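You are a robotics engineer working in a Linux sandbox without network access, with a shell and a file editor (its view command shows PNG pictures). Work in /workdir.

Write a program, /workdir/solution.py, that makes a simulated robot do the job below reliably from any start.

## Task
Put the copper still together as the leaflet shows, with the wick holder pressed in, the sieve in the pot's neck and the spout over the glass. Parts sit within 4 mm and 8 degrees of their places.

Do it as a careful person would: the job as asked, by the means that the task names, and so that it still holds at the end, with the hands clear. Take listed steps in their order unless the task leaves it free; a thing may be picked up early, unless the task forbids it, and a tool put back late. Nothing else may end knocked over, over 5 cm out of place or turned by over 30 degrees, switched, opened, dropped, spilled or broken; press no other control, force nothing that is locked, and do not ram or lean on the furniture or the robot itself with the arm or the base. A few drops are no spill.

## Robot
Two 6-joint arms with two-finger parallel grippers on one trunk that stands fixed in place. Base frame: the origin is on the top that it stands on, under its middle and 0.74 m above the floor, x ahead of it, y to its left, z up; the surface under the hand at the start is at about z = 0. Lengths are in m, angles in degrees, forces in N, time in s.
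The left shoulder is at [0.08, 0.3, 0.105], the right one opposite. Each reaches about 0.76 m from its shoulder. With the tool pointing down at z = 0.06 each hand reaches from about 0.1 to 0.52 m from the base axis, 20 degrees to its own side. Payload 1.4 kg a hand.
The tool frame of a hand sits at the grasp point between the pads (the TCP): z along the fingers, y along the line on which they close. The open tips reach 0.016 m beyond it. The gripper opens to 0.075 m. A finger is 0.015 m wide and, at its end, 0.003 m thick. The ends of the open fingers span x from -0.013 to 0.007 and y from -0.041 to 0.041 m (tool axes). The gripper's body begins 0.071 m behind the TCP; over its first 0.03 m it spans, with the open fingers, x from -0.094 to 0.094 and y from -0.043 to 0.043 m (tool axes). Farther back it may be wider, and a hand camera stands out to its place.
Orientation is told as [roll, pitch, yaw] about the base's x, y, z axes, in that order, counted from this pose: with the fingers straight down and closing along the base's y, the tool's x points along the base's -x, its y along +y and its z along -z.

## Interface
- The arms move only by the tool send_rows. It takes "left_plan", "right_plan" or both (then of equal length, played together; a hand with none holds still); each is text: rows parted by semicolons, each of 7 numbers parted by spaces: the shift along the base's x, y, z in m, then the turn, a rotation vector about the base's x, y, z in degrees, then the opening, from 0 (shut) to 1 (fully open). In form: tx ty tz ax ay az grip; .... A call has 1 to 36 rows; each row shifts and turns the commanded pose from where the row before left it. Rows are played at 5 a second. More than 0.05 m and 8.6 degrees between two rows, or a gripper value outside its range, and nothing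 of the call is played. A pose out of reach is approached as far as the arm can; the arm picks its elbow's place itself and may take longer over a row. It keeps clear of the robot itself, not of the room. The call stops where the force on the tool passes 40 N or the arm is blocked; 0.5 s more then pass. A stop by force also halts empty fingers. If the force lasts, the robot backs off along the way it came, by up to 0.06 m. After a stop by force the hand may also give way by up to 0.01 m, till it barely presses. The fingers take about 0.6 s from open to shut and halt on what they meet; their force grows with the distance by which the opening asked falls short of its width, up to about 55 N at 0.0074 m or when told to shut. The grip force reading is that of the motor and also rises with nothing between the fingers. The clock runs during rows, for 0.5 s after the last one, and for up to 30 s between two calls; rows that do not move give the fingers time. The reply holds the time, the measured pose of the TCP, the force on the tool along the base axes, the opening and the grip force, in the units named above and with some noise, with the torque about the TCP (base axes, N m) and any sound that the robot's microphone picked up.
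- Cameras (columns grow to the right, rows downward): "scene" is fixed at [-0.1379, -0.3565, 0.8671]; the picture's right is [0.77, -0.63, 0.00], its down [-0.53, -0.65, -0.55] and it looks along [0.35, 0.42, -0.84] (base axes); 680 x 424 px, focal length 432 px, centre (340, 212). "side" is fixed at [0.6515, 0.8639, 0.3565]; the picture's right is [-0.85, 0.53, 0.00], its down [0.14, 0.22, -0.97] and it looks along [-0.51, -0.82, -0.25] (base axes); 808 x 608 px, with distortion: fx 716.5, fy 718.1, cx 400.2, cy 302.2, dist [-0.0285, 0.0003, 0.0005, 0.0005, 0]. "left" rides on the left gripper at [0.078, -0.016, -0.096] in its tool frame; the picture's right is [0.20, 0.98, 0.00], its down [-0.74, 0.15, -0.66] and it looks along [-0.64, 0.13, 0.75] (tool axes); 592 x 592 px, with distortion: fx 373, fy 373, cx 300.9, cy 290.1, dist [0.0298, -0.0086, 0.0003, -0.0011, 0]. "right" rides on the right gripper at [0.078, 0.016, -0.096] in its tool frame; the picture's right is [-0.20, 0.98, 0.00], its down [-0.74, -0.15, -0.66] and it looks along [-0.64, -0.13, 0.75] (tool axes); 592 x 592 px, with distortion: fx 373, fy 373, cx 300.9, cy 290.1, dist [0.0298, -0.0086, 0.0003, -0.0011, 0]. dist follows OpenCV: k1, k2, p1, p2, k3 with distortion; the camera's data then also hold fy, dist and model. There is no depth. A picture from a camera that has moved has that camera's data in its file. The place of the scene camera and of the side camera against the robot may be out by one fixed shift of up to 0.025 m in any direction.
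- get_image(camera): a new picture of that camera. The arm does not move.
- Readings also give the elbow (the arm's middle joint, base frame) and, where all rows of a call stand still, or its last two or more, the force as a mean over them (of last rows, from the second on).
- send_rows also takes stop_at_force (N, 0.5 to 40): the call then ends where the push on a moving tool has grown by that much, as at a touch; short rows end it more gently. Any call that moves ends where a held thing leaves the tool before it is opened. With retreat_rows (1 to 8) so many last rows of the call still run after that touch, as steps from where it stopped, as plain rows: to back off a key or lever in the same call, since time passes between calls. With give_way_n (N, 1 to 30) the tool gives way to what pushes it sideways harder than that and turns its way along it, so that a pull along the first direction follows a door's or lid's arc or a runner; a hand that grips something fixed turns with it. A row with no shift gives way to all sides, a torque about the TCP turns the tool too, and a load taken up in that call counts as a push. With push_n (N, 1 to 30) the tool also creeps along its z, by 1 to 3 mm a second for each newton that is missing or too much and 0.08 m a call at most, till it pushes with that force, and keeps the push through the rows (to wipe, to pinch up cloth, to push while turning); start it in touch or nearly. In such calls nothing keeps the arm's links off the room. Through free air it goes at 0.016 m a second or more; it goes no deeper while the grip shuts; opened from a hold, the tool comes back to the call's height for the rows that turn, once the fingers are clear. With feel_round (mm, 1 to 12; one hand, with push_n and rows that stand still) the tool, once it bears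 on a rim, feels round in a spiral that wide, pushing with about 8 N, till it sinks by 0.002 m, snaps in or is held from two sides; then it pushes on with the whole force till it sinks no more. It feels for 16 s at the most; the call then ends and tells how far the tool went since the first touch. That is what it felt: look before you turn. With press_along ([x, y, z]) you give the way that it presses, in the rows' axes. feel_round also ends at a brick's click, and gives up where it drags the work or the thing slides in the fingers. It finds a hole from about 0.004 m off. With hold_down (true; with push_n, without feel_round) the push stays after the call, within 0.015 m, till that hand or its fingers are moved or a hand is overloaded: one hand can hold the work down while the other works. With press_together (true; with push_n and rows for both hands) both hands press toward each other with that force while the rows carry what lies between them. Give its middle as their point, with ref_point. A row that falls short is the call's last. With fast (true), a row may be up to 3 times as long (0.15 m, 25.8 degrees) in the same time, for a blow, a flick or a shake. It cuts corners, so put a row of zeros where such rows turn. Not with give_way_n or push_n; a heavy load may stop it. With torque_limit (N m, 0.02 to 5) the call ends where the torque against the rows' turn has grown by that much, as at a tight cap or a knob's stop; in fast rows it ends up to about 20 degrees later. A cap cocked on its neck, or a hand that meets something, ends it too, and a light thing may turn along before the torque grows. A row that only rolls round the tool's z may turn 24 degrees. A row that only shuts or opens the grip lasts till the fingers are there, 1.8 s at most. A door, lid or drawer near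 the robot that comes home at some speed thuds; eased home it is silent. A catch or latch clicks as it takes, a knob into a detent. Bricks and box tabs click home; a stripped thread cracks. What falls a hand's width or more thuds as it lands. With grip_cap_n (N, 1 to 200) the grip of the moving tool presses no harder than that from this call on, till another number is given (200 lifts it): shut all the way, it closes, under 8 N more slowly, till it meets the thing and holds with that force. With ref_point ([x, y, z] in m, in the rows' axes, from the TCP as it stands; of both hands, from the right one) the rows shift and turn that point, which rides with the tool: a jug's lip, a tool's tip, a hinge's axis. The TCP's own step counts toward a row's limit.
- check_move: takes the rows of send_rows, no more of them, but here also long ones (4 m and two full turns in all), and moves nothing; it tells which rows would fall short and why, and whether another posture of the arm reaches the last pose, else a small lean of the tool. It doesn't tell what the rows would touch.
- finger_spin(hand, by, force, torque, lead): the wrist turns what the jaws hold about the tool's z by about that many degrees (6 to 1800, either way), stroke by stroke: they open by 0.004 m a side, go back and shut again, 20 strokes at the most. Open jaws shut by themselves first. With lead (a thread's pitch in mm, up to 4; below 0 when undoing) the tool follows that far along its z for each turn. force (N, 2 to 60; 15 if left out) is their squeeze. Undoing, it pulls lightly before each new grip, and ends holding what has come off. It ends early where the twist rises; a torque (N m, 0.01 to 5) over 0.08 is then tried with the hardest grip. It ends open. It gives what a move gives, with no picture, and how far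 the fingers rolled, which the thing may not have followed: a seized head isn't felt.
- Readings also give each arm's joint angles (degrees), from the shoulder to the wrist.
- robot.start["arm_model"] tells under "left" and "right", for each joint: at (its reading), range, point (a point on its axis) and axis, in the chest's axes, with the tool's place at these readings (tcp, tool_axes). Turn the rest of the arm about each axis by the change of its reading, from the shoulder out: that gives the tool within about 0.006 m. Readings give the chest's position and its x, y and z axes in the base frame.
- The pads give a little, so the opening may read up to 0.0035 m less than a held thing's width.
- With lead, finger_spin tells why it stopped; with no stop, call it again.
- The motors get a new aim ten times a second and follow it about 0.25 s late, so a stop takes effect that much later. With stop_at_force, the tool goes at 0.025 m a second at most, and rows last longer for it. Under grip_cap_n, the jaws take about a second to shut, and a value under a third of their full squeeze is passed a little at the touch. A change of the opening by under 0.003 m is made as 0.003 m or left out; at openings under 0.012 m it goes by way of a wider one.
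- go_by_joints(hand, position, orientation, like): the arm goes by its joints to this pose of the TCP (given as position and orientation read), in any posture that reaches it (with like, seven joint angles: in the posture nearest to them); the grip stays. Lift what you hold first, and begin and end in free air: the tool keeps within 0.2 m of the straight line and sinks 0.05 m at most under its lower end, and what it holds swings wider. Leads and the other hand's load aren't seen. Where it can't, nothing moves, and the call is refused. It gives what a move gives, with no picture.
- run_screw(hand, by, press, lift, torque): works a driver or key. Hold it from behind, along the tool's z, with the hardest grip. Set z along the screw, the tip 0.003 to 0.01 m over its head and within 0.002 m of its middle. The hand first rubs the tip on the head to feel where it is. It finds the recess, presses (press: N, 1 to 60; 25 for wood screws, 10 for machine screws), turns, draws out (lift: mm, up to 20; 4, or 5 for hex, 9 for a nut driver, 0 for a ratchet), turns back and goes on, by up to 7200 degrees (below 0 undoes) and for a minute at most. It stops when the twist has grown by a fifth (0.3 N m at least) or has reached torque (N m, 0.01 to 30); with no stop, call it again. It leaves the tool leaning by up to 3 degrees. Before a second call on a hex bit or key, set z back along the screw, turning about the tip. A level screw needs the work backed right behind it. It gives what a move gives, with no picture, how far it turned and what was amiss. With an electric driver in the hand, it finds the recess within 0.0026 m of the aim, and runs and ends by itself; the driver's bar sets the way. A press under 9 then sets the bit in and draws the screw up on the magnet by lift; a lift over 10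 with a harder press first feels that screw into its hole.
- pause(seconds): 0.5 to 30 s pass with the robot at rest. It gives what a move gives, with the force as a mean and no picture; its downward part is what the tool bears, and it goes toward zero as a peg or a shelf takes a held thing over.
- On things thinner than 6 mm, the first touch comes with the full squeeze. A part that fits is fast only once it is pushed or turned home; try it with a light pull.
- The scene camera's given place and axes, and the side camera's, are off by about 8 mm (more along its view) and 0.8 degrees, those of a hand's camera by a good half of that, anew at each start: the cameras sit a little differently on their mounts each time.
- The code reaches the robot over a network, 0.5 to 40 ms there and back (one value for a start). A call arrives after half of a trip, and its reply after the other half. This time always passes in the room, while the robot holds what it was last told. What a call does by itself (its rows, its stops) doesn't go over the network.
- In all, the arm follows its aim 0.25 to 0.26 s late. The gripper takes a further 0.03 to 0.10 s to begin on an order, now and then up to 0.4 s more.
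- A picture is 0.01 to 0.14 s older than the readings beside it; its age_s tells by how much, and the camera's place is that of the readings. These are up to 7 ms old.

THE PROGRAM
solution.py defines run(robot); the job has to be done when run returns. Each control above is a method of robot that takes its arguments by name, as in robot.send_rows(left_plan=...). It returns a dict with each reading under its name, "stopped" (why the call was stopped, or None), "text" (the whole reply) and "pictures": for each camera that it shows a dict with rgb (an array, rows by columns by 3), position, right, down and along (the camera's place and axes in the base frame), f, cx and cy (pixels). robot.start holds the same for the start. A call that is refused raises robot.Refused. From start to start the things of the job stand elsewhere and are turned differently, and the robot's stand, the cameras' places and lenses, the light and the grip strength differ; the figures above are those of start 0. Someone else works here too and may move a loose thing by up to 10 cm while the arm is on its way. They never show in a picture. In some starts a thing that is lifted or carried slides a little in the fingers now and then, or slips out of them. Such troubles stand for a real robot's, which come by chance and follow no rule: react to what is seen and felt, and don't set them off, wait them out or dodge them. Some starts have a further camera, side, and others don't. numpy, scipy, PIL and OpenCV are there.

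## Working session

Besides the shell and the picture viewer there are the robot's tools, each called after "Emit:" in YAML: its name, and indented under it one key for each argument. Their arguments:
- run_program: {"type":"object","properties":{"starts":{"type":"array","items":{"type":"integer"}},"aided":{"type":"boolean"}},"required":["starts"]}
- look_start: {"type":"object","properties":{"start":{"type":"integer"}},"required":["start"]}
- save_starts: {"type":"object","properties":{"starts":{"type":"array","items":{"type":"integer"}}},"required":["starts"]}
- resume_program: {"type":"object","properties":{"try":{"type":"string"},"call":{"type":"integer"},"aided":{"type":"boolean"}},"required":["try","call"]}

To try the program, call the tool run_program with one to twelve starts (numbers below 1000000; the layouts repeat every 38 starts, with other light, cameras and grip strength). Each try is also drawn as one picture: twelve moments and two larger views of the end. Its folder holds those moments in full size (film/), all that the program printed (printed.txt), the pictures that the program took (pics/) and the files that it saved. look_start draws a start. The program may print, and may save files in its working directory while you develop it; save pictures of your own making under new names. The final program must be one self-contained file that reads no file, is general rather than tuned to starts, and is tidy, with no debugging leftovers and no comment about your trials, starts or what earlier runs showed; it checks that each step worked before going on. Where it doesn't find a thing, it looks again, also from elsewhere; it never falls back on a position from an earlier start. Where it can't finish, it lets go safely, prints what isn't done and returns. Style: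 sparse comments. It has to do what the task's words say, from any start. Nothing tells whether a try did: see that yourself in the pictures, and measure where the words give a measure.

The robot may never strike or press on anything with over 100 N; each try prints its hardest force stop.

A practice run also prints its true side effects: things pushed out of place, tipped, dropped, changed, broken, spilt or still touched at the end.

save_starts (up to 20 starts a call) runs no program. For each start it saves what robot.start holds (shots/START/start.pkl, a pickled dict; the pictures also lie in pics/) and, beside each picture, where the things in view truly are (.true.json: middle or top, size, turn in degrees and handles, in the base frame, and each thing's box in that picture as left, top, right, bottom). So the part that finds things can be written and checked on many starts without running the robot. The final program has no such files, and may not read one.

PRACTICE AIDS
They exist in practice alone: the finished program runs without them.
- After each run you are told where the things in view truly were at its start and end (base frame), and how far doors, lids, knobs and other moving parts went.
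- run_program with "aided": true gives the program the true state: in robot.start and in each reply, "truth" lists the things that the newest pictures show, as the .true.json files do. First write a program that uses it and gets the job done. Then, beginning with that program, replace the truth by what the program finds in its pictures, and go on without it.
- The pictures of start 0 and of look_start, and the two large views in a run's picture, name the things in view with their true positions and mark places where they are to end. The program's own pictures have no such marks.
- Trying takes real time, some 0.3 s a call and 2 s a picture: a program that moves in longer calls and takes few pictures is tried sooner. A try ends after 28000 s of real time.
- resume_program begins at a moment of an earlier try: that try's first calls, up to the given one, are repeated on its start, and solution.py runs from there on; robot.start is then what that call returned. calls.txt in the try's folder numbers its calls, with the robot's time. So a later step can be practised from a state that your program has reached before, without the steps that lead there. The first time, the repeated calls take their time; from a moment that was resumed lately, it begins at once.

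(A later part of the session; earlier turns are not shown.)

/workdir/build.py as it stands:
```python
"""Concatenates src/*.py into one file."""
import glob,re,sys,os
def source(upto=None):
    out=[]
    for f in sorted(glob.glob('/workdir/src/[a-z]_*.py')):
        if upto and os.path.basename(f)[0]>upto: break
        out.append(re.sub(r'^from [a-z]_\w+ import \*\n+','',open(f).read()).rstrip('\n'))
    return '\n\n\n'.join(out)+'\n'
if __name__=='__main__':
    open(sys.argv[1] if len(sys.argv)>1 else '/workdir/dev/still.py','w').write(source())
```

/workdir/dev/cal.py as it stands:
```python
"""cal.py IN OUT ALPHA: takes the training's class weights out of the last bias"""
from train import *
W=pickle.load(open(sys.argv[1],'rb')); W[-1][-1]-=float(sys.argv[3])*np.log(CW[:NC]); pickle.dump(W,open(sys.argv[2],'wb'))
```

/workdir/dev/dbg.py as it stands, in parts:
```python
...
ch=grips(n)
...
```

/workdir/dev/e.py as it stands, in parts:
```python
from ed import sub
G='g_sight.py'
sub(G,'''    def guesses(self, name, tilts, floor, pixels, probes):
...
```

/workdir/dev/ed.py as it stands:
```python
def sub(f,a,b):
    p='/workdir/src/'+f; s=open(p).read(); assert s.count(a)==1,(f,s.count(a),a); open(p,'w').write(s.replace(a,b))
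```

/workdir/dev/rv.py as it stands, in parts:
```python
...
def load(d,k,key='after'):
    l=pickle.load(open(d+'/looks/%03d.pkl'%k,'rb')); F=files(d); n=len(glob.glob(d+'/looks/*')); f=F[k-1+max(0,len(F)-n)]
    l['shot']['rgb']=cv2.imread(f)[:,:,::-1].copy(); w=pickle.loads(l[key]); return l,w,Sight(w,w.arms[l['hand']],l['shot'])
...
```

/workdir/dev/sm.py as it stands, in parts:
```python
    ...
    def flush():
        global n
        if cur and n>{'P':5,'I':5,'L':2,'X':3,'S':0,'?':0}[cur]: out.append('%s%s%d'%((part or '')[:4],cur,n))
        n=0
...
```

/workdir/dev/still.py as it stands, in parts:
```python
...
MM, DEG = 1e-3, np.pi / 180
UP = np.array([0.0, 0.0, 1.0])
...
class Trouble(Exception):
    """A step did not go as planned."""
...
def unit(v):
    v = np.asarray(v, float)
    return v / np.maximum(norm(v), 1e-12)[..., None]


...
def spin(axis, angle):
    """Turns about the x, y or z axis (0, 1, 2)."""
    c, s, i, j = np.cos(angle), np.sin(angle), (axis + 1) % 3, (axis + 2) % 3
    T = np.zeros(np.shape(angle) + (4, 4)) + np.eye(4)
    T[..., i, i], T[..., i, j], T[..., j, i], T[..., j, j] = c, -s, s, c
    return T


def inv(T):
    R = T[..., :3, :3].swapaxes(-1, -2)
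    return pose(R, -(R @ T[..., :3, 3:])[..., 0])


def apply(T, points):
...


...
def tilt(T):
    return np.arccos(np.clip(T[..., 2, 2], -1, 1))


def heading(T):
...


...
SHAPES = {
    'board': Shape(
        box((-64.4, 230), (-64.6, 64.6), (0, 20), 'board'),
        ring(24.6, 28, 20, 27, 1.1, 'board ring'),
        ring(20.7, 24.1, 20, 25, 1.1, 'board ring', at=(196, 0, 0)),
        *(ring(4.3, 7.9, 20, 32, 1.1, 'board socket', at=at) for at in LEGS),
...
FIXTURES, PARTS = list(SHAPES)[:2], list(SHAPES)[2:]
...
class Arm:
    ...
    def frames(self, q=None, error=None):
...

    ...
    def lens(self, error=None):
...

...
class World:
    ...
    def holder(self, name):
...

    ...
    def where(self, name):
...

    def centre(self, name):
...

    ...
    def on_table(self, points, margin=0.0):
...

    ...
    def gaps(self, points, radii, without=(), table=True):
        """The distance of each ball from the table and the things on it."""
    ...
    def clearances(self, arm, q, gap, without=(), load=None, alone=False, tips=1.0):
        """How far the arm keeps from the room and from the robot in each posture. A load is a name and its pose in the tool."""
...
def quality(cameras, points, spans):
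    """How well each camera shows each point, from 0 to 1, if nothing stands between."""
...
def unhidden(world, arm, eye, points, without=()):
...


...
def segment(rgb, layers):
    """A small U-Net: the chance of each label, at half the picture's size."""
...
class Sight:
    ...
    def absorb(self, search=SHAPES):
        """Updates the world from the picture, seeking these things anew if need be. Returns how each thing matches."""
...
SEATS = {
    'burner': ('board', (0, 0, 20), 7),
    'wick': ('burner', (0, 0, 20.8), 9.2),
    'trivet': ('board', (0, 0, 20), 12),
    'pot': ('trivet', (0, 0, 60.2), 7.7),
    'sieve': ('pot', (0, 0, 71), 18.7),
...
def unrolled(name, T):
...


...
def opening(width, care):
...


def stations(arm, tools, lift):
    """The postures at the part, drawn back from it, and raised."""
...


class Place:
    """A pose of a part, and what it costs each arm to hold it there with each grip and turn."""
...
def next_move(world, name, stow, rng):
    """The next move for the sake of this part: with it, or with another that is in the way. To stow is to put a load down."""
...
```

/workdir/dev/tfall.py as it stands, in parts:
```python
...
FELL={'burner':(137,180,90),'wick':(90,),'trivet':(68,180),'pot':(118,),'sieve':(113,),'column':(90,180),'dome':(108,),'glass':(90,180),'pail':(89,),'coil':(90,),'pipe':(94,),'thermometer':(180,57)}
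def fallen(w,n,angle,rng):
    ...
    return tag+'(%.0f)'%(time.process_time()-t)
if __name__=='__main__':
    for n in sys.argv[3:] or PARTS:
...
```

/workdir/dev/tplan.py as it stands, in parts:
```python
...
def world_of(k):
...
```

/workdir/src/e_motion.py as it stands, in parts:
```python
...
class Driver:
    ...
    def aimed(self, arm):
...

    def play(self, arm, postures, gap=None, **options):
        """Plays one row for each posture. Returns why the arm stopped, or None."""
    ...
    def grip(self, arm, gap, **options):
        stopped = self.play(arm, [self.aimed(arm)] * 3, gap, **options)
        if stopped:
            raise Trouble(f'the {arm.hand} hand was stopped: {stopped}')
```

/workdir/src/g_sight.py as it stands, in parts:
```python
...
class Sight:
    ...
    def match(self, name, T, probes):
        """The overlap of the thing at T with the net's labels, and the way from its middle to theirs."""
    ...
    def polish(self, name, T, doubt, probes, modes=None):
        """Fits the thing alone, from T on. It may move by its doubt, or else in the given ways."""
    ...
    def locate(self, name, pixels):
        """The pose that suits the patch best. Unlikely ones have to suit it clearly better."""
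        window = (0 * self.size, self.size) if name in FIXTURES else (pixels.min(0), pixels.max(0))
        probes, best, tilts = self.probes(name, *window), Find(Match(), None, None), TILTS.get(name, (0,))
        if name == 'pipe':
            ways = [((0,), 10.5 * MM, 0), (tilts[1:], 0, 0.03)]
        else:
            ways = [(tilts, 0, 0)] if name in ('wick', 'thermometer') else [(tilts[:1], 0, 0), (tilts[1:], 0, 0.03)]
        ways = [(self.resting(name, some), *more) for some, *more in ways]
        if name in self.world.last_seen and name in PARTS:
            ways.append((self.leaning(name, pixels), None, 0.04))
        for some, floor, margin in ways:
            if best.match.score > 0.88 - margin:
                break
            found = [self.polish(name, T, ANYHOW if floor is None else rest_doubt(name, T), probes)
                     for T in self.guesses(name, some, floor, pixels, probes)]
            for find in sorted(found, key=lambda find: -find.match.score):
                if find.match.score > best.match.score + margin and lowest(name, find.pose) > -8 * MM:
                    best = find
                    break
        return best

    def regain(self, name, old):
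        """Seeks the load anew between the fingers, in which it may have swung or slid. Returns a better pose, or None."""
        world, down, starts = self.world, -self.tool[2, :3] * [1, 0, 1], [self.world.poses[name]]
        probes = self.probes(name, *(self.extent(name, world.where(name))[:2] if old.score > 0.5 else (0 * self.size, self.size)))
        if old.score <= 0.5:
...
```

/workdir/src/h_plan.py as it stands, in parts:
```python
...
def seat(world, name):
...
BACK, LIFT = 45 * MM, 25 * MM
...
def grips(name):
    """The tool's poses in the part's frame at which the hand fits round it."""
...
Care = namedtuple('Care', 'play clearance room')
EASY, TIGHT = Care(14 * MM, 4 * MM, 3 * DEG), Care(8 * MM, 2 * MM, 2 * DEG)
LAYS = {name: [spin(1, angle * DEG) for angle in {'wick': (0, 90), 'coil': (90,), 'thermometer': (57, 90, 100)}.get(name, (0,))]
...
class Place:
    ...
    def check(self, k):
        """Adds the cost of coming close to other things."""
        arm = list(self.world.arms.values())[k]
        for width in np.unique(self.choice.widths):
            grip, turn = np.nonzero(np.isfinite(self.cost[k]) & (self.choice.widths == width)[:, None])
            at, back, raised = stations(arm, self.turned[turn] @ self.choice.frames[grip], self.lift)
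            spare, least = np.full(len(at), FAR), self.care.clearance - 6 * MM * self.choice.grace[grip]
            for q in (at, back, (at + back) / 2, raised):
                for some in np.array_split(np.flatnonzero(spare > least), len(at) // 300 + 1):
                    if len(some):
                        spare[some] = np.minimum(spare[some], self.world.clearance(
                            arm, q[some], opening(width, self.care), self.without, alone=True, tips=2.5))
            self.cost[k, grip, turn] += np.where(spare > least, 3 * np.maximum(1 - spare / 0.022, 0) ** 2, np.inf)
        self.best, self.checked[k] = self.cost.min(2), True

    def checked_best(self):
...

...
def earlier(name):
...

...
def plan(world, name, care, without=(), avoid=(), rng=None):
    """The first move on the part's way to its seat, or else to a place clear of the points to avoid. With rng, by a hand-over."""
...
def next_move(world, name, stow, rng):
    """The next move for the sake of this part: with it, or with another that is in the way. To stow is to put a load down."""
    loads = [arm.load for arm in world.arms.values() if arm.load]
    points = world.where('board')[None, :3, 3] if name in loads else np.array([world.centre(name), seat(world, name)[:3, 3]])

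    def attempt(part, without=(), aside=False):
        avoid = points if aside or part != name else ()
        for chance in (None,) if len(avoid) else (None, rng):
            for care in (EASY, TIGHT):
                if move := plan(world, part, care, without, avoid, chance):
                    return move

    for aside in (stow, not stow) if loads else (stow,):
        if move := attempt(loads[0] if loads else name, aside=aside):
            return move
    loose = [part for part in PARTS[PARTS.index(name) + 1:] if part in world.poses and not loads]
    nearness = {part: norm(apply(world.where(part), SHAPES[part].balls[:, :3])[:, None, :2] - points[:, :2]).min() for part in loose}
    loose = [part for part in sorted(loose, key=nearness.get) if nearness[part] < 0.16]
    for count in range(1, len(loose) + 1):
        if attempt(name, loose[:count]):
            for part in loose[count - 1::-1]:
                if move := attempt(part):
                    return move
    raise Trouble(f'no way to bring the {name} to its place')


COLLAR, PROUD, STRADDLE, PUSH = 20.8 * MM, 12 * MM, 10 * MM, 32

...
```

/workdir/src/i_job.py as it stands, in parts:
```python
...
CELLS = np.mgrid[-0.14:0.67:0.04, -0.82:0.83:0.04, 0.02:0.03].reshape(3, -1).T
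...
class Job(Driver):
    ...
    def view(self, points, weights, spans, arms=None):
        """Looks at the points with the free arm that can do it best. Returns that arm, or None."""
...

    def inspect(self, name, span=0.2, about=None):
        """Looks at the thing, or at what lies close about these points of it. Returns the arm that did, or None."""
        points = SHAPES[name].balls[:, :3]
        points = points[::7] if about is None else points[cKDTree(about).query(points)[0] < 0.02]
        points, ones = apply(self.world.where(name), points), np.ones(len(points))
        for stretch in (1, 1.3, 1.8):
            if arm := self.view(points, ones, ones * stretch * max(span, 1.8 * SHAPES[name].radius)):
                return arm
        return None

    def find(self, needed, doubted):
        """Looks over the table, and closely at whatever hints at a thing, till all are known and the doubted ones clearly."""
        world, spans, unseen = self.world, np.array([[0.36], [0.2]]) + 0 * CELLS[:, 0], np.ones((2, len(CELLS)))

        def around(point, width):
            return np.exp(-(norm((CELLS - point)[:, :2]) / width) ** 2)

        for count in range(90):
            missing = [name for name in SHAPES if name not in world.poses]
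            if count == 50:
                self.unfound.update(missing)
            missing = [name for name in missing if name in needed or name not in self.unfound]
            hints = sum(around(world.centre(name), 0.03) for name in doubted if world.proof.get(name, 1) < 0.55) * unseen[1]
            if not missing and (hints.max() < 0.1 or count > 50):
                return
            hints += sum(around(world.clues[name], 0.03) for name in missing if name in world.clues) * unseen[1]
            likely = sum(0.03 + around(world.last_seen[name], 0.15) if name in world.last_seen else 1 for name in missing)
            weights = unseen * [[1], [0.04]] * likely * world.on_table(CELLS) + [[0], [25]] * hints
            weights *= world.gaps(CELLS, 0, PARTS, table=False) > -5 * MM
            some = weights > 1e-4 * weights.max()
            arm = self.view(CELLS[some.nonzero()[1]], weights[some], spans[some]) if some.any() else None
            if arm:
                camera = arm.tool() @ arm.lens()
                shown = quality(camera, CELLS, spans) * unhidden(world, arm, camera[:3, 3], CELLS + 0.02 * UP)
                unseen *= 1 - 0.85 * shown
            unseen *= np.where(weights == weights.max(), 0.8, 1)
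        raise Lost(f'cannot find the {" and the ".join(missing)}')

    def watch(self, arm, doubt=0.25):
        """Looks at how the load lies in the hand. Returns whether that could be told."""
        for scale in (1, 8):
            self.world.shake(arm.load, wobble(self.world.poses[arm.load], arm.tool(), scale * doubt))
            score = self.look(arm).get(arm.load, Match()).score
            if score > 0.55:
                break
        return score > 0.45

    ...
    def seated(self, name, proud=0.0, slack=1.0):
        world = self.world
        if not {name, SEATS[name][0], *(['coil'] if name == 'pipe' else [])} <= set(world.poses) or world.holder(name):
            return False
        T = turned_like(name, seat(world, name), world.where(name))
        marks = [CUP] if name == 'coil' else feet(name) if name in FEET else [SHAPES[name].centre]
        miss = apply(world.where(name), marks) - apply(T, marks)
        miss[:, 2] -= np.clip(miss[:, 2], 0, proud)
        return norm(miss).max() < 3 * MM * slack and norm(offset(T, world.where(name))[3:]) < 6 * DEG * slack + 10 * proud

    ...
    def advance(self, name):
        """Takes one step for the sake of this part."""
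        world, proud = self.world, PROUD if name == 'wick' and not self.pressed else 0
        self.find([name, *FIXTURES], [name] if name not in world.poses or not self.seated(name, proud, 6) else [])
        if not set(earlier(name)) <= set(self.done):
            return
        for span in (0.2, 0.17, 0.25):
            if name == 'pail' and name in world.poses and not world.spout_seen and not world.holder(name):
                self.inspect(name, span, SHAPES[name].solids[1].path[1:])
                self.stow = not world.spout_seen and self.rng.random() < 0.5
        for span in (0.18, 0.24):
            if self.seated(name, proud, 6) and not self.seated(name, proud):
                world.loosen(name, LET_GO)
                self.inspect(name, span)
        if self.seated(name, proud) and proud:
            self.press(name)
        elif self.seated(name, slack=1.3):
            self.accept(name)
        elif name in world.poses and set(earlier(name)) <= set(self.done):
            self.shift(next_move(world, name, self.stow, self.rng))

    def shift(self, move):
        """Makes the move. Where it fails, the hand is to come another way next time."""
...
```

```bash
cd /workdir/dev; cat >> dbg.py <<'E'
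s=Place(w,n,unrolled(n,T),LIFT,ch,TIGHT); arm=w.arms['right']
g,t=np.nonzero(np.isfinite(s.cost[1])); rows=[]
for gi,ti in zip(g,t):
    tool=s.turned[ti]@ch.frames[gi]; q=stations(arm,tool[None],LIFT)[:,0]
    c=w.clearances(arm,q,opening(ch.widths[gi],TIGHT),[n],alone=True,tips=2.5)
    rows.append((c.min()*1e3,*(c.min(0)*1e3),ch.widths[gi]*1e3,ch.depths[gi]*1e3,180-tilt(tool)/DEG,*tool[:3,1]*10))
rows=np.array(rows); print(rows[np.argsort(-rows[:,0])][:15]); print(np.unique(rows[:,3].round(1),return_counts=True))
E
python3 dbg.py | tail -18
```

```text
seat [132 133] [56 43] [0 0]
216
[[ -0.8  -0.8  84.2  34.8  11.5  12.8   7.2  -6.6  -2.1]
 [ -1.   -1.   35.3  31.7  11.5  30.7  -7.6  -5.4   3.6]
 [ -1.2  -1.2  15.6  33.7  11.5  15.4   5.6  -8.3  -0.2]
 [ -1.2  -1.2  21.1  33.7  11.5  16.6   5.5  -8.3  -0.9]
 [ -1.4  -1.4 149.4  31.5  11.5  26.4   8.7  -2.2  -4.4]
 [ -1.7  -1.7  23.   33.7  11.5  18.3   5.3  -8.4  -1.5]
 [ -1.8  -1.8  57.9  31.7  11.5  22.6  -7.6  -5.4   3.6]
 [ -2.1  -2.1 152.2  29.8  12.   30.    8.1   2.9  -5. ]
 [ -2.1  -2.1  21.7  33.7  11.5  20.    4.9  -8.5  -2. ]
 [ -2.1  -2.1 123.9  29.8  12.   30.   -8.1  -2.9   5. ]
 [ -2.4  -2.4 120.6  33.4  11.5  16.6   8.5  -4.5  -2.9]
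 [ -2.4  -2.4  80.8  34.8  11.5  16.1   6.9  -6.7  -2.7]
 [ -2.5  -2.5 128.1  33.4  11.5  22.5   8.5  -4.5  -2.9]
 [ -2.6  -2.6 114.   29.8  12.   30.5  -8.1  -2.9   5. ]
 [ -2.6  -2.6 154.   29.8  11.5  27.6   8.7   3.1  -3.8]]
(array([29.8, 31.5, 31.7, 33.4, 33.7, 34.8]), array([450,  52,  67,  34,  19,  26]))
```

```bash
cd /workdir/dev; for s in 222 228; do grep -B6 -A3 "REACH" ../runs/033_start$s/log.txt | cut -c1-420; done; grep -B8 -A3 "trivet lies" ../runs/033_start229/log.txt | cut -c1-200 | head -40;  grep -B4 -A3 "burner lies" ../runs/033_start228/log.txt | cut -c1-200 | head -30; grep -B4 -A6 "pipe lies" ../runs/033_start224/log.txt | cut -c1-200
```

```text
  release right 
  pic 22 c65 r 0.3s wick:0.73/2418 | burn[-1.5  5.4 -0. ]/0.0(0.0) wick[-2.8 -0.3  4.7]/89.0(90.0)
ADVANCE wick call 65 t 121 cpu 24
  plan wick left w 22 gap 36 d 11 seat lean 29 60 0.4s
  pick wick 
  pic 23 c69 l 0.5s burn:0.00/0 wick:0.54/1337 | burn[-1.5  5.3 -0. ]/0.0(0.0) wick[-2.8  0.3  3.5]/89.2(90.0)
   REACH left hand out of reach, approached as far as the arm can: row 8 (row 8: the arm would meet the robot's body; short by 0.005 m and 1.0 degrees) [[116.0, -14.0, 0.0, 139.0, 65.0, 112.0, -61.0], [69.0, -20.0, 0.0, 75.0, 65.0, 89.0, 0.0]]
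!! the left arm was stopped: out of reach
ADVANCE wick call 70 t 136 cpu 25
  plan wick left w 22 gap 36 d 11 seat lean 44 45 0.5s
  pic 15 c33 l 0.4s boar:0.00/0 burn:0.90/5764 | burn[ 3.5 -1.6  0. ]/0.0(0.0)
!! the burner lies elsewhere
ADVANCE burner call 33 t 62 cpu 11
  plan burner left w 48 gap 62 d 11 seat lean 7 8 0.1s
  pick burner 
  pic 16 c35 l 0.3s boar:0.00/0 burn:0.88/6965 | burn[ 3.7 -1.6  0. ]/0.0(0.0)
   REACH left hand out of reach, approached as far as the arm can: row 3 (row 3: the arm would meet the robot's body; short by 0.004 m and 0.0 degrees) [[-76.0, -18.0, 0.0, 132.0, 72.0, 88.0, 34.0], [35.0, -19.0, 0.0, 75.0, 65.0, 90.0, 0.0]]
!! the left arm was stopped: out of reach
ADVANCE burner call 36 t 66 cpu 12
  plan burner left w 48 gap 62 d 11 seat lean 8 8 0.1s
   SOUND ['heard: snap']
  pic 28 c90 l 0.5s burn:0.85/5359 wick:0.86/1991 | burn[-5.2 -2.1 -0. ]/0.0(0.0) wick[-5.1 -2.6 -0.3]/0.9(0.0)
ADVANCE wick call 90 t 154 cpu 17
ADVANCE trivet call 90 t 154 cpu 17
  plan trivet left w 10 gap 24 d 3 seat lean 23 22 0.1s
  pick trivet 
  pic 29 c92 l 0.3s boar:0.00/0 triv:0.91/11915 | triv[-3.9 -1.6 -0.1]/0.0(0.0)
  pic 30 c94 l 0.7s boar:0.00/0 triv:0.80/30197 | triv[ 0.9 -2.4 -0.1]/0.0(0.0)
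!! the trivet lies elsewhere
ADVANCE trivet call 94 t 160 cpu 18
  plan trivet left w 10 gap 24 d 3 seat lean 15 15 0.1s
  pick trivet 
  pic 31 c96 l 0.7s boar:0.00/0 triv:0.79/17556 | triv[-3.8 -0.9 -0. ]/0.0(0.0)
!! the trivet lies elsewhere
ADVANCE trivet call 96 t 162 cpu 19
  plan trivet left w 10 gap 24 d 3 seat lean 8 8 0.1s
  pick trivet 
  pic 32 c98 l 0.4s triv:0.91/16928 | triv[-4.  -0.8 -0. ]/0.0(0.0)
!! the trivet lies elsewhere
ADVANCE trivet call 98 t 166 cpu 20
  plan trivet left w 10 gap 24 d 3 seat lean 8 8 0.1s
  pick trivet 
  plan burner left w 48 gap 62 d 11 seat lean 15 15 0.2s
  pick burner 
  pic 13 c29 l 0.8s boar:0.92/13687 dome:0.32/224 burn:0.92/5830 | burn[ 2.6 -0.9 -0. ]/0.0(0.0)
  pic 14 c31 l 0.5s boar:0.82/2973 coil:0.26/999 burn:0.90/13861 | burn[ 3.8 -0.7 -0. ]/0.0(0.0)
!! the burner lies elsewhere
ADVANCE burner call 31 t 53 cpu 11
  plan burner left w 48 gap 62 d 11 seat lean 0 0 0.1s
  pick burner 
  pic 15 c33 l 0.4s boar:0.00/0 burn:0.90/5764 | burn[ 3.5 -1.6  0. ]/0.0(0.0)
!! the burner lies elsewhere
ADVANCE burner call 33 t 62 cpu 11
  plan burner left w 48 gap 62 d 11 seat lean 7 8 0.1s
  pick burner 
ADVANCE pipe call 383 t 583 cpu 87
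  plan pipe right w 10 gap 24 d 12 seat lean 68 60 0.1s
  pick pipe 
  pic 115 c386 r 1.0s pipe:0.70/4360 | dome[-5.4 -6.5  0.1]/0.0(0.0) pipe[-3.8 -2.6 -0.8]/93.8(94.0)
!! the pipe lies elsewhere
ADVANCE pipe call 386 t 592 cpu 88
  plan pipe left w 10 gap 24 d 12 seat lean 11 95 0.0s
  pick pipe 
  pic 116 c389 l 0.3s pipe:0.77/6563 | dome[-5.3 -6.4  0.1]/0.0(0.0) pipe[-4.3 -6.7  1.4]/93.5(94.0)
  pic 117 c391 l 0.9s pipe:0.72/10432 | dome[-5.3 -6.4  0.1]/0.0(0.0) pipe[-4.3 -6.6  1.5]/93.6(94.0)
  pic 118 c394 l 0.3s pipe:0.75/12630 | dome[-5.3 -6.4  0.1]/0.0(0.0) pipe[-4.1 -6.4  1.2]/93.8(94.0)
```

```bash
cd /workdir/dev; grep "REACH" ../runs/033_start225/log.txt | cut -c150-420; grep -n "LIMITS" ../src/a_kin.py; python3 rv.py 033_start229 29,30,31,32 fit
```

```text
3.0 degrees) [[-0.0, -20.0, 0.0, 75.0, 64.0, 90.0, -0.0], [-45.0, -23.0, 0.0, 137.0, 54.0, 23.0, 104.0]]
108:LIMITS = DEG * np.array([[-145, -80, 42, -88, -80, -118], [145, 110, 165, 88, 80, 118]])
146:    return np.minimum(np.minimum(q - LIMITS[0], LIMITS[1] - q).min(-1), 4 * (out - 0.06))
```

View /workdir/tmp/a.jpg

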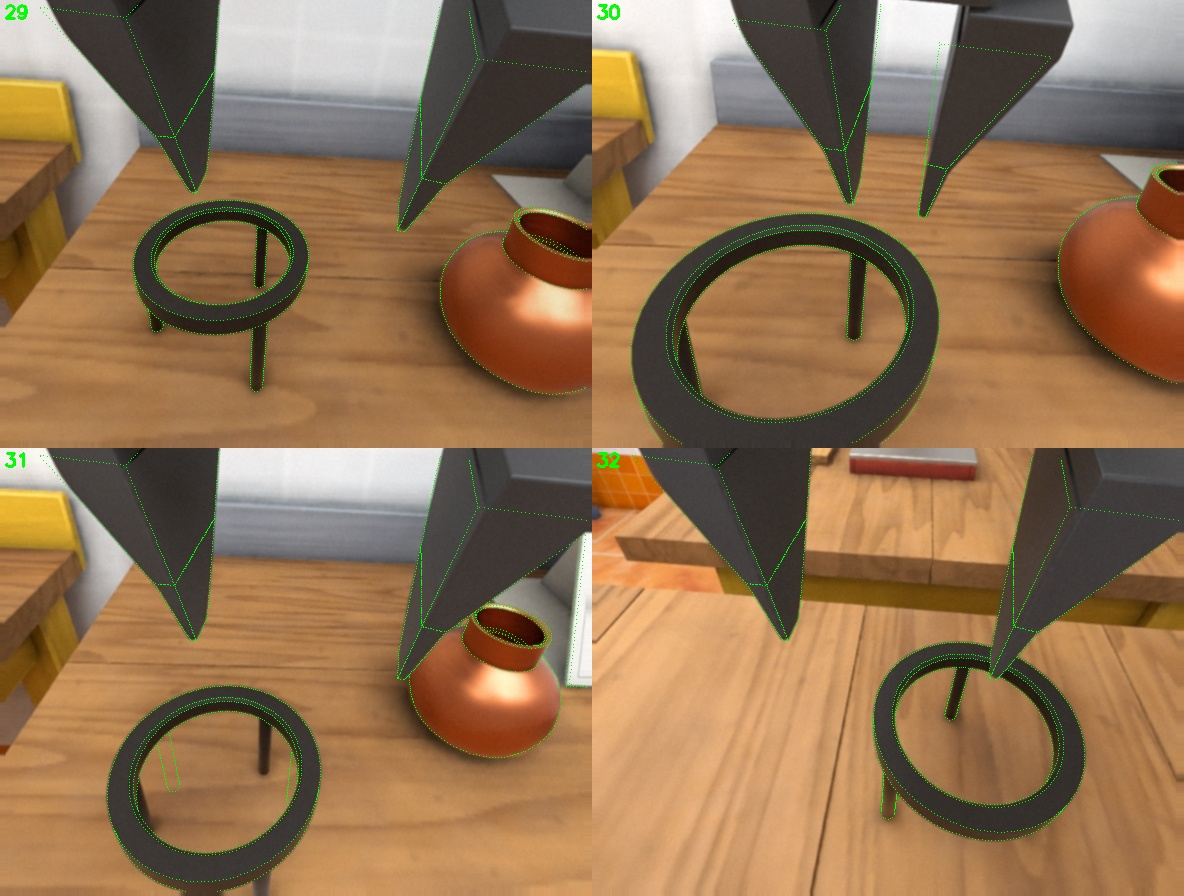

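```bash
cd /workdir/dev; sed -n 100,157p ../src/a_kin.py; grep -E "^32[5-9] " ../runs/033_start225/trace.txt; sed -n '/^32[6-9]/p' ../runs/033_start225/calls.txt | cut -c1-400
```

```text
    return np.arctan2(T[1, 0] - T[0, 1], T[0, 0] + T[1, 1])


# ---------------------------------------------------------------- kinematics

SIDE = {'left': 1.0, 'right': -1.0}
DOWN = np.diag([-1.0, 1.0, -1.0])
UPPER, FORE, FORE_BEND, WRIST, TOOL_Z, TOOL_X = 0.264, 0.25224, 13.76 * DEG, 0.074, 0.1663, 0.044
LIMITS = DEG * np.array([[-145, -80, 42, -88, -80, -118], [145, 110, 165, 88, 80, 118]])
FULL = 0.075


def foot(hand):
    return np.array([0.06, 0.3 * SIDE[hand], 0.105])


def links(q):
    """Frames of the upper arm, forearm, wrist and tool, from the arm's foot."""
    q = np.moveaxis(np.asarray(q, float), -1, 0)
    upper = spin(2, q[0]) @ shift([0.02, 0, 0]) @ spin(1, q[1])
    fore = upper @ shift([0, 0, UPPER]) @ spin(1, q[2])
    wrist = fore @ shift([-FORE * np.sin(FORE_BEND), 0, FORE * np.cos(FORE_BEND)]) @ spin(1, q[3])
    tool = wrist @ shift([0, 0, WRIST]) @ spin(0, -q[4]) @ spin(2, q[5]) @ shift([TOOL_X, 0, TOOL_Z])
    return upper, fore, wrist, tool


def joints(T):
    """Joint angles for tool poses given from the arm's foot; out of reach, the elbow is straight."""
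    x, z = T[..., :3, 0], T[..., :3, 2]
    knuckle = T[..., :3, 3] - TOOL_Z * z - TOOL_X * x
    q0 = np.arctan2(knuckle[..., 1], knuckle[..., 0])
    out = np.stack([np.cos(q0), np.sin(q0), 0 * q0], -1)
    across = np.cross(UP, out)
    pitch = np.arctan2(dot(z, out), z[..., 2]) % (2 * np.pi)
    r, h = dot(knuckle, out) - 0.02 - WRIST * np.sin(pitch), knuckle[..., 2] - WRIST * np.cos(pitch)
    bend = np.arccos(np.clip((r * r + h * h - UPPER ** 2 - FORE ** 2) / (2 * UPPER * FORE), -1, 1))
    q1 = np.arctan2(r, h) - np.arctan2(FORE * np.sin(bend), UPPER + FORE * np.cos(bend))
    x0 = out * np.cos(pitch)[..., None] - UP * np.sin(pitch)[..., None]
    return np.stack([q0, q1, bend + FORE_BEND, pitch - q1 - bend - FORE_BEND,
                     np.arcsin(np.clip(dot(z, across), -1, 1)), np.arctan2(dot(x, np.cross(z, x0)), dot(x, x0))], -1)


def room(q):
    """How far the joints are from their limits and the wrist from the base axis, as an angle."""
    elbow, pitch = q[..., 1] + q[..., 2], q[..., 1:4].sum(-1)
    out = 0.02 + UPPER * np.sin(q[..., 1]) + FORE * np.sin(elbow - FORE_BEND) + WRIST * np.sin(pitch)
    return np.minimum(np.minimum(q - LIMITS[0], LIMITS[1] - q).min(-1), 4 * (out - 0.06))


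def read_pose(reply, hand):
    R = Rotation.from_euler('xyz', reply[hand + '_orientation'], degrees=True).as_matrix() @ DOWN
    return pose(R, reply[hand + '_position'])


def mount(hand):
    s = SIDE[hand]
    u, _, vt = np.linalg.svd([[0.2031 * s, -0.7389, -0.6425], [0.9792, 0.1533 * s, 0.1333 * s], [0, -0.6562, 0.7546]])
    return pose(u @ vt, [0.078, -0.016 * s, -0.096])
326 r 14 cmd [ -0.2  -1.4 -25.8   0.1   0.1  -0.2] at [ 318.6 -321.1  209.9] [   2.4   66.6 -138.6] F [-2.  -1.2  4.6] gap 19.2
327 r 10 cmd [ 0.4  1.6 -3.1  0.3  0.3  0.2] at [ 319.6 -321.3  209.9] [   1.9   67.5 -139.1] F [-1.6 -1.6  4.8] gap 19.2
328 r 3 cmd [0. 0. 0. 0. 0. 0.] at [ 319.1 -320.8  210.5] [   1.3   67.6 -139.5] F [-0.1  0.5  0.6] gap 34.2
329 r 21 cmd [-51.    8.6  -5.8 -82.5  -9.3  16. ] at [ 265.8 -310.1  191.9] [ 35.4  -5.8 -80.9] F [-0.8  0.4  0.5] gap 75.0
326 492.7 s send_rows
327 495.3 s send_rows
328 496.7 s send_rows
329 501.6 s send_rows
```

```bash
cd /workdir/dev; python3 rv.py 033_start229 29,30,31,32 net; cat > dbg.py <<'E'
from rv import *
d='/workdir/runs/033_start229'
for k in (30,31,32):
    l,w,s=load(d,k,'before'); b=s.better
    def better(name,old):
        f=b(name,old)
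        if name=='trivet': print(k,old,'->',f and f.match, heading(w.where(name))/DEG, f and heading(f.pose)/DEG)
        return f
    s.better=better; s.absorb([n for n in PARTS if n not in l['done']])
E
python3 dbg.py
```

```text
30 Match(score=np.float64(0.08896707498757402), worst=np.float64(0.05771927685003394), area=np.float64(18432.31781618595), shown=np.float64(0.9547040228326308), spout=np.float64(0.0)) -> Match(score=np.float64(0.8205216573597647), worst=np.float64(0.7011913020122071), area=np.float64(29462.937100040912), shown=np.float64(0.9493203334224831), spout=np.float64(0.0)) 1.187953463348956 1.389893332749024
31 Match(score=np.float64(0.04898093853712678), worst=np.float64(0.022429799149403), area=np.float64(11675.645179729461), shown=np.float64(0.999764680506519), spout=np.float64(0.0)) -> Match(score=np.float64(0.7903233507403222), worst=np.float64(0.023499235336287637), area=np.float64(17031.79658318546), shown=np.float64(0.9990458951390052), spout=np.float64(0.0)) 1.0670413342706013 87.040276447842
32 Match(score=np.float64(0.7933674322318097), worst=np.float64(0.014128342290117737), area=np.float64(16388.477375481925), shown=np.float64(0.9841124655908099), spout=np.float64(0.0)) -> Match(score=np.float64(0.9012527404825627), worst=np.float64(0.7252867421031806), area=np.float64(16744.00741178592), shown=np.float64(0.9617612798081867), spout=np.float64(0.0)) 81.65813069061807 0.4309053655059814
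```

View /workdir/tmp/a.jpg

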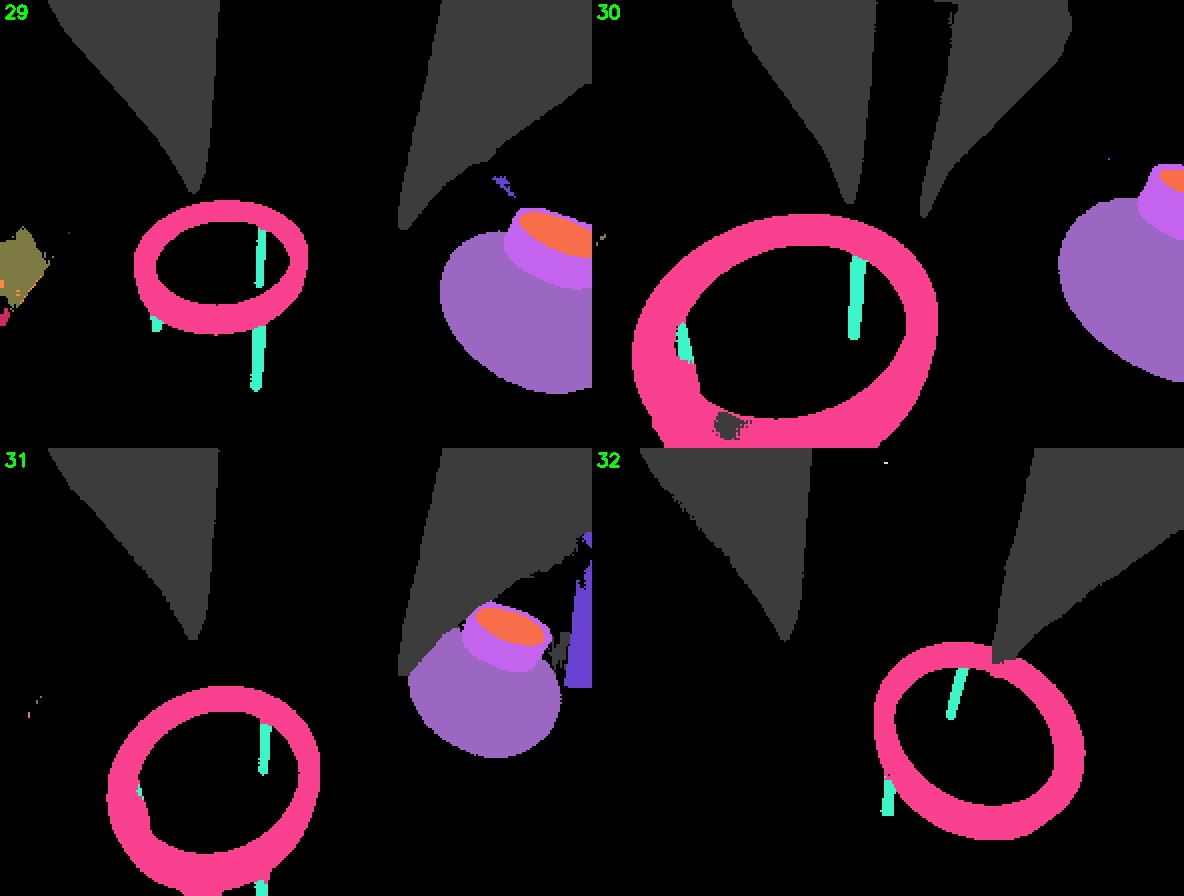

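```bash
cd /workdir/dev; python3 - <<'E'
import pickle
from wrap import *
for k in (28,29,30,31,32):
    l=pickle.load(open('/workdir/runs/033_start229/looks/%03d.pkl'%k,'rb')); w=pickle.loads(l['after'])
    print(k,[(t['centre'],t.get('yaw')) for t in l['truth'] if 'trivet' in t['name']],w.centre('trivet')*1e3)
E
```

```text
28 [([0.512, 0.549, 0.034], 121.0)] [508.  546.5  33.9]
29 [([0.512, 0.549, 0.034], 121.0)] [508.  547.4  33.9]
30 [([0.456, 0.542, 0.034], 121.0)] [456.9 539.6  33.9]
31 [([0.425, 0.537, 0.034], 120.0)] [421.2 536.   34. ]
32 [([0.425, 0.537, 0.034], 120.0)] [421.  536.2  34. ]
```

```bash
cd /workdir/dev; cat > e1.py <<'E'
from ed import sub
sub('e_motion.py','''        stopped = self.play(arm, [self.aimed(arm)] * 3, gap, **options)
        if stopped:
            raise Trouble(f'the {arm.hand} hand was stopped: {stopped}')''','''        for _ in range(3):
            if not (stopped := self.play(arm, [self.aimed(arm)] * 3, gap, **options)):
                return
        raise Trouble(f'the {arm.hand} hand was stopped: {stopped}')''')
sub('g_sight.py','''                    best = find
                    break
        return best
''','''                    best = find
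                    break
        if name in ('trivet', 'pail') and best.match.score and best.match.worst < 0.5:
            T = max(best.pose @ spin(2, np.arange(0, 120 if name == 'trivet' else 360, 7.5) * DEG),
                    key=lambda T: self.match(name, T, probes)[0].score)
            best = max(best, self.polish(name, T, best.doubt, probes), key=lambda find: find.match.score)
        return best
''')
sub('i_job.py','''    def watch(self, arm, doubt=0.25):''','''    def seek_spout(self):
        """Looks at the pail from all sides. A spout that stays hidden is taken to be where no picture reached."""
        world = self.world
        turned = world.where('pail') @ spin(2, np.arange(0, 360, 15) * DEG)
        points = apply(turned, SHAPES['pail'].solids[1].path[1:2])[:, 0]
        unseen, spans = 0.01 + (world.gaps(points, 0, ['pail']) > 0), np.full(len(points), 0.24)
        for _ in range(4):
            if arm := self.view(points, unseen ** 3, spans):
                unseen *= 1 - 0.9 * self.shown(arm, points, spans)
            if world.spout_seen or 'pail' not in world.poses:
                return
        way = apply(inv(world.where('pail')), unseen ** 3 @ points / (unseen ** 3).sum())
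        world.poses['pail'] = world.poses['pail'] @ spin(2, np.arctan2(way[1], way[0]))

    def watch(self, arm, doubt=0.25):''')
sub('i_job.py','''    def inspect(self, name, span=0.2, about=None):''','''    def shown(self, arm, points, spans):
        camera = arm.tool() @ arm.lens()
        return quality(camera, points, spans) * unhidden(self.world, arm, camera[:3, 3], points)

    def inspect(self, name, span=0.2, about=None):''')
sub('i_job.py','''                camera = arm.tool() @ arm.lens()
                shown = quality(camera, CELLS, spans) * unhidden(world, arm, camera[:3, 3], CELLS + 0.02 * UP)
                unseen *= 1 - 0.85 * shown
''','''                unseen *= 1 - 0.85 * self.shown(arm, CELLS + 0.015 * UP, spans)
''')
sub('i_job.py','''        for span in (0.2, 0.17, 0.25):
            if name == 'pail' and name in world.poses and not world.spout_seen and not world.holder(name):
                self.inspect(name, span, SHAPES[name].solids[1].path[1:])
                self.stow = not world.spout_seen and self.rng.random() < 0.5
''','''        if name == 'pail' and name in world.poses and not world.spout_seen and not world.holder(name):
            self.seek_spout()
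''')
sub('i_job.py','''            self.shift(next_move(world, name, self.stow, self.rng))''','''            self.shift(next_move(world, name, self.stow or (name == 'pail' and not world.spout_seen), self.rng))''')
sub('i_job.py','''        if not {name, SEATS[name][0], *(['coil'] if name == 'pipe' else [])} <= set(world.poses) or world.holder(name):
            return False''','''        if not {name, SEATS[name][0], *(['coil'] if name == 'pipe' else [])} <= set(world.poses) or world.holder(name):
            return False
        if name == 'pail' and not world.spout_seen:
            return False''')
E
python3 e1.py; cd ..; python3 build.py; cat dev/tpick.py; python3 - <<'E'
import pickle
W=pickle.load(open('/workdir/data/w.pkl','rb')); print([w.shape for w in W],sum(w.size for w in W))
E
```

```text
"""tpick.py SEED COUNT [names]: can fallen parts be picked up at all?"""
from tfall import *
for n in sys.argv[3:] or PARTS:
    for angle in FELL[n]:
        rng=np.random.default_rng(int(sys.argv[1])); ok=0; bad=[]
        for _ in range(int(sys.argv[2])):
            w=world_of(rng.integers(38))
            for p in earlier(n): w.poses[p]=seat(w,p)
            w.poses[n]=fallen(w,n,angle,rng); s=Place(w,n,unrolled(n,w.where(n)),LIFT,grips(n),TIGHT)
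            for k in(0,1): s.checked[k] or s.check(k)
            B=SHAPES[n].balls; near=w.gaps(apply(w.poses[n],B[:,:3]),B[:,3],[n],table=False).min()
            if s.best.min()<np.inf: ok+=1
            else: bad.append('(%.0f,%.0f|%.0f)'%(*w.centre(n)[:2]*1e3,near*1e3))
        print(n,angle,len(grips(n).costs),'grips; ok',ok,*bad[:8],flush=True)
[(109, 24), (97, 40), (361, 40), (161, 48), (433, 48), (433, 48), (193, 64), (577, 64), (257, 64), (577, 64), (577, 64), (65, 64), (577, 64), (65, 48), (433, 48), (49, 40), (361, 40), (41, 128), (25, 32), (33, 42)] 298642
```

```bash
cd /workdir/dev; cat > e1.py <<'E'
from ed import sub
sub('h_plan.py','''EASY, TIGHT = Care(14 * MM, 4 * MM, 3 * DEG), Care(8 * MM, 2 * MM, 2 * DEG)''','''EASY, TIGHT, GRAZING = Care(14 * MM, 4 * MM, 3 * DEG), Care(8 * MM, 2 * MM, 2 * DEG), Care(4 * MM, -2.5 * MM, 1.5 * DEG)''')
sub('h_plan.py','''            self.cost[k, grip, turn] += np.where(spare > least, 3 * np.maximum(1 - spare / 0.022, 0) ** 2, np.inf)''','''            cost = 3 * np.maximum(1 - spare / 0.022, 0) ** 2 + np.maximum(2 - spare / MM, 0)
            self.cost[k, grip, turn] += np.where(spare > least, cost, np.inf)''')
sub('h_plan.py','''                if move := attempt(part):
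                    return move
''','''                if move := attempt(part):
                    return move
    for avoid in ((), points)[::-1 if stow else 1]:
        if move := plan(world, loads[0] if loads else name, GRAZING, (), avoid):
            return move
''')
E
python3 e1.py; cd ..; python3 build.py; cd dev; cat > tpick.py <<'E'
"""tpick.py SEED COUNT [names]: can parts that rolled against something be picked up at all?"""
from tfall import *
def rolled(w,n,angle,rng):
    B=SHAPES[n].balls
    while True:
        T=fallen(w,n,angle,rng); d=spin(2,rng.uniform(0,7))[:3,0] if abs(T[2,2])>.9 else unit(np.cross(T[:3,2],UP))*rng.choice([-1,1])
        P=apply(shift(np.arange(150)[:,None]*MM*d)@T,B[:,:3]); g=w.gaps(P,B[:,3],[n],table=False).min(1)
        k=np.flatnonzero(g<rng.uniform(-1,5)*MM)
        if len(k) and k[0] and w.on_table(P[k[0],0],-.02): return shift((k[0]-1)*MM*d)@T
if __name__=='__main__':
  for n in sys.argv[3:] or PARTS:
    for angle in FELL[n]:
        rng=np.random.default_rng(int(sys.argv[1])); ok=np.zeros(3,int); bad=[]
        for _ in range(int(sys.argv[2])):
            w=world_of(rng.integers(38))
            for p in earlier(n): w.poses[p]=seat(w,p)
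            w.poses[n]=rolled(w,n,angle,rng); loose=PARTS[PARTS.index(n)+1:]
            for i,(care,wo) in enumerate(((TIGHT,()),(TIGHT,loose),(GRAZING,loose))):
                if Place(w,n,unrolled(n,w.where(n)),LIFT,grips(n),care,wo).checked_best().min()<np.inf: ok[i]+=1; break
            else: bad.append('(%.0f,%.0f)'%(*apply(inv(w.poses['board']),w.centre(n))[:2]*1e3,))
        print(n,angle,ok,*bad[:8],flush=True)
E
time python3 tpick.py 1 20
```

```text
burner 137 [15  5  0]
burner 180 [20  0  0]
burner 90 [14  4  1] (-111,-214)
wick 90 [16  2  0] (98,78) (445,-219)
trivet 68 [19  1  0]
trivet 180 [15  5  0]
pot 118 [13  2  2] (-212,-148) (-168,261) (-302,-204)
sieve 113 [17  2  1]
column 90 [14  3  0] (120,93) (-146,-204) (-231,-218)
column 180 [17  0  2] (16,-89)
dome 108 [19  0  1]
glass 90 [14  0  4] (169,87) (357,-208)
glass 180 [17  2  0] (335,-212)
pail 89 [20  0  0]
coil 90 [20  0  0]
pipe 94 [16  1  2] (96,125)
thermometer 180 [18  0  2]
thermometer 57 [16  0  2] (400,-161) (119,74)
real	0m24.310s
user	0m23.571s
sys	0m0.600s
```

```bash
cd /workdir/dev; tail -1 ../tmp/h0.log; python3 cal.py ../data/ema.pkl ../data/w.pkl 0.7; cat evf.py; time python3 evf.py '028*'
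```

```text
232740 0.5723
"""evf.py RUNGLOB [names]: how well fallen parts are found from single pictures"""
import rv,sys,glob,pickle,collections,time
from truth import *
from wrap import mid
NAT={'wick':None,'coil':90,'thermometer':None}
for d in sorted(glob.glob('/workdir/runs/'+sys.argv[1])):
    N=len(glob.glob(d+'/looks/*')); res=collections.defaultdict(list); first={}
    for k in range(1,N+1):
        l=pickle.load(open(d+'/looks/%03d.pkl'%k,'rb')); tr={NAMES[t['name']]:t for t in l['truth'] or [] if t['name'] in NAMES}; first={**tr,**first}
        w=pickle.loads(l['after'])
        if 'board' not in w.poses or 'pipe' not in first: continue
        G=w.poses['board']@inv(shift(np.array(first['pipe']['centre'])*[1,1,0]+(-.14,.3606,0))@spin(2,-np.pi/2)); a=w.arms[l['hand']]; cam=a.tool()@a.lens()
        for n,t in tr.items():
            if n not in PARTS or w.holder(n) or (sys.argv[2:] and n not in sys.argv[2:]) or t['centre'][2]>.08 or t['centre'][2]<0: continue
            if t['tilt']<20 or (abs(t['tilt']-first[n]['tilt'])<3 and norm(np.subtract(t['centre'],first[n]['centre']))<.12 and n in NAT): continue
            c=apply(G,np.array(t['centre'])); v=apply(inv(cam),c); key=(n,t['tilt'],round(t['centre'][0],2),round(t['centre'][1],2))
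            if not(v[2]>.05 and abs(v[0]/v[2])<.65 and -.65<v[1]/v[2]<-.05 and norm(v)<.42) or len(res[key])>=8: continue
            _,w2,_=rv.load(d,k); l['shot']['rgb']=_ if 0 else cv2.imread(rv.files(d)[k-1])[:,:,::-1].copy()
            w2.poses.pop(n,None); w2.proof.pop(n,None); w2.last_seen[n]=c; s=Sight(w2,w2.arms[l['hand']],l['shot'],l['done']); f=s.better(n,Match())
            if not f: res[key].append('%d:-'%k); continue
            e=norm(apply(f.pose,mid(n))-c)*1e3; dt=tilt(f.pose)/DEG-t['tilt']
            res[key].append('%d:%s%.2f'%(k,'' if e<8 and abs(dt)<12 else '!%.0f/%.0f='%(e,dt),f.match.score))
    for key,v in res.items(): print(d[-3:],key,' '.join(v),flush=True)
214 ('wick', 90, 0.19, -0.09) 23:0.83 24:0.81 25:0.80 26:0.85
214 ('dome', 70, -0.05, -0.06) 156:- 241:-
215 ('wick', 90, 0.22, -0.12) 30:0.81 31:0.76 32:0.83 33:0.83
215 ('dome', 70, 0.36, 0.23) 78:0.84 80:0.83 81:0.92 82:0.91 83:0.90
215 ('coil', 90, 0.17, -0.12) 134:0.81 135:0.78 136:0.80
215 ('pipe', 144, 0.56, -0.17) 149:0.73 150:0.76 154:- 159:- 207:- 231:-
216 ('wick', 90, 0.2, -0.12) 27:0.78 28:0.72 29:0.80 30:0.84
216 ('sieve', 113, 0.27, 0.2) 60:0.91 61:0.84 63:0.95 64:0.92 68:0.91 74:0.91 86:0.89 92:0.90
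216 ('sieve', 112, 0.27, 0.2) 111:0.90 112:0.76 113:0.69 114:0.79
216 ('glass', 180, 0.39, -0.33) 147:0.82 148:0.86 149:0.78 150:0.77 151:0.77 152:0.86 153:!1/-180=0.85 154:!2/-180=0.82
216 ('glass', 180, 0.33, -0.12) 183:!4/-180=0.86 184:!5/-158=0.80 186:0.86 187:0.89 188:!4/-180=0.85 189:0.87 190:-
216 ('coil', 90, 0.17, 0.12) 223:0.74 224:!9/-2=0.73 225:0.73 235:0.72 236:0.71 237:0.74 247:0.71 248:0.73
216 ('coil', 90, 0.16, 0.12) 229:0.72 230:0.74 231:0.73 241:0.74 242:0.73 243:0.75
216 ('thermometer', 180, 0.33, -0.28) 292:0.72 293:0.69 294:- 295:-
216 ('thermometer', 57, 0.37, -0.24) 298:0.78 299:0.63 300:0.67 301:0.73
217 ('wick', 90, 0.23, -0.11) 60:0.76 61:0.65 62:0.77 63:0.77
217 ('trivet', 84, 0.36, 0.27) 78:0.63 79:0.63 80:- 82:0.65 86:- 90:0.63 95:0.81 107:-
218 ('wick', 90, 0.19, 0.14) 31:0.75 32:0.64 33:0.79 34:0.61 35:0.77 36:0.69 37:0.78 38:0.80
219 ('wick', 134, 0.07, -0.02) 26:- 27:0.64 28:- 29:- 30:-
219 ('wick', 133, 0.07, -0.02) 33:- 34:- 35:0.63 36:- 37:0.68 38:0.72
220 ('wick', 90, 0.36, 0.47) 23:0.81 24:0.70 25:0.79 26:0.74
220 ('column', 180, 0.29, 0.35) 135:0.84 136:0.84 137:0.85 138:- 139:- 140:- 149:- 150:0.83
221 ('pot', 180, 0.48, -0.05) 51:0.92 52:0.91 53:0.96 58:0.94 59:!16/-79=0.93 60:0.95 61:0.96 62:0.87
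221 ('pot', 180, 0.47, -0.04) 83:0.91 84:0.93 85:0.94 86:0.93 87:!16/-74=0.91 88:0.93 89:0.92 90:0.95
221 ('pot', 180, 0.47, -0.03) 99:0.95 100:0.92 101:0.93 102:0.91 103:0.94 104:0.92 105:0.93 106:0.93
221 ('pot', 180, 0.47, -0.02) 287:0.96 288:0.94 289:0.96 290:0.95 291:0.96 292:0.93 293:0.94 294:0.93
221 ('pot', 180, 0.46, -0.03) 386:0.94 387:0.92 388:0.92 389:0.93 390:0.91 391:0.95 392:0.92 393:0.94
real	1m11.513s
user	1m9.674s
sys	0m1.057s
```

```bash
cd /workdir; cat build.py; head -22 src/a_kin.py; cat > dev/tq.py <<'E'
from rv import *
import still,zlib
W=pickle.load(open('/workdir/data/w.pkl','rb')); rng=np.random.default_rng(0)
ims=[load(d,int(k))[2].rgb for d in sorted(glob.glob('/workdir/runs/033*')) for k in rng.integers(1,120,4)]
ref=[segment(im,W) for im in ims]
for fine in (2,3,4,6,8,16):
    Q=[];raw=b''
    for w in W:
        sc=np.maximum(w[:-1].std(0)/(fine*(3 if w.size<6000 else 1)),abs(w[:-1]).max(0)/127)+1e-12; q=np.rint(w[:-1]/sc).astype('i1'); raw+=q.tobytes(); Q.append(np.r_[q*sc,w[-1:]].astype('f4'))
    out=[segment(im,Q) for im in ims]; c=zlib.compressobj(9,strategy=zlib.Z_HUFFMAN_ONLY)
    print(fine,len(c.compress(raw)+c.flush()),'changed of fg %.4f'%(sum((a.argmax(-1)!=b.argmax(-1)).sum() for a,b in zip(ref,out))/sum((a.argmax(-1)>1).sum() for a in ref)))
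E
cd dev; python3 tq.py
```

```text
"""Concatenates src/*.py into one file."""
import glob,re,sys,os
def source(upto=None):
    out=[]
    for f in sorted(glob.glob('/workdir/src/[a-z]_*.py')):
        if upto and os.path.basename(f)[0]>upto: break
        out.append(re.sub(r'^from [a-z]_\w+ import \*\n+','',open(f).read()).rstrip('\n'))
    return '\n\n\n'.join(out)+'\n'
if __name__=='__main__':
    open(sys.argv[1] if len(sys.argv)>1 else '/workdir/dev/still.py','w').write(source())
"""Puts the copper still together with two arms and their hand cameras."""
import base64
import zlib
from collections import Counter, namedtuple
from functools import cache, cached_property
from itertools import takewhile

import cv2
import numpy as np
from scipy.sparse.csgraph import dijkstra
from scipy.spatial import ConvexHull, cKDTree
from scipy.spatial.transform import Rotation

MM, DEG = 1e-3, np.pi / 180
UP = np.array([0.0, 0.0, 1.0])
FAR = 0.05


class Trouble(Exception):
    """A step did not go as planned."""


2 121446 changed of fg 0.0468
3 142402 changed of fg 0.0589
4 158107 changed of fg 0.0300
6 179417 changed of fg 0.0161
8 195212 changed of fg 0.0140
16 230988 changed of fg 0.0088
```

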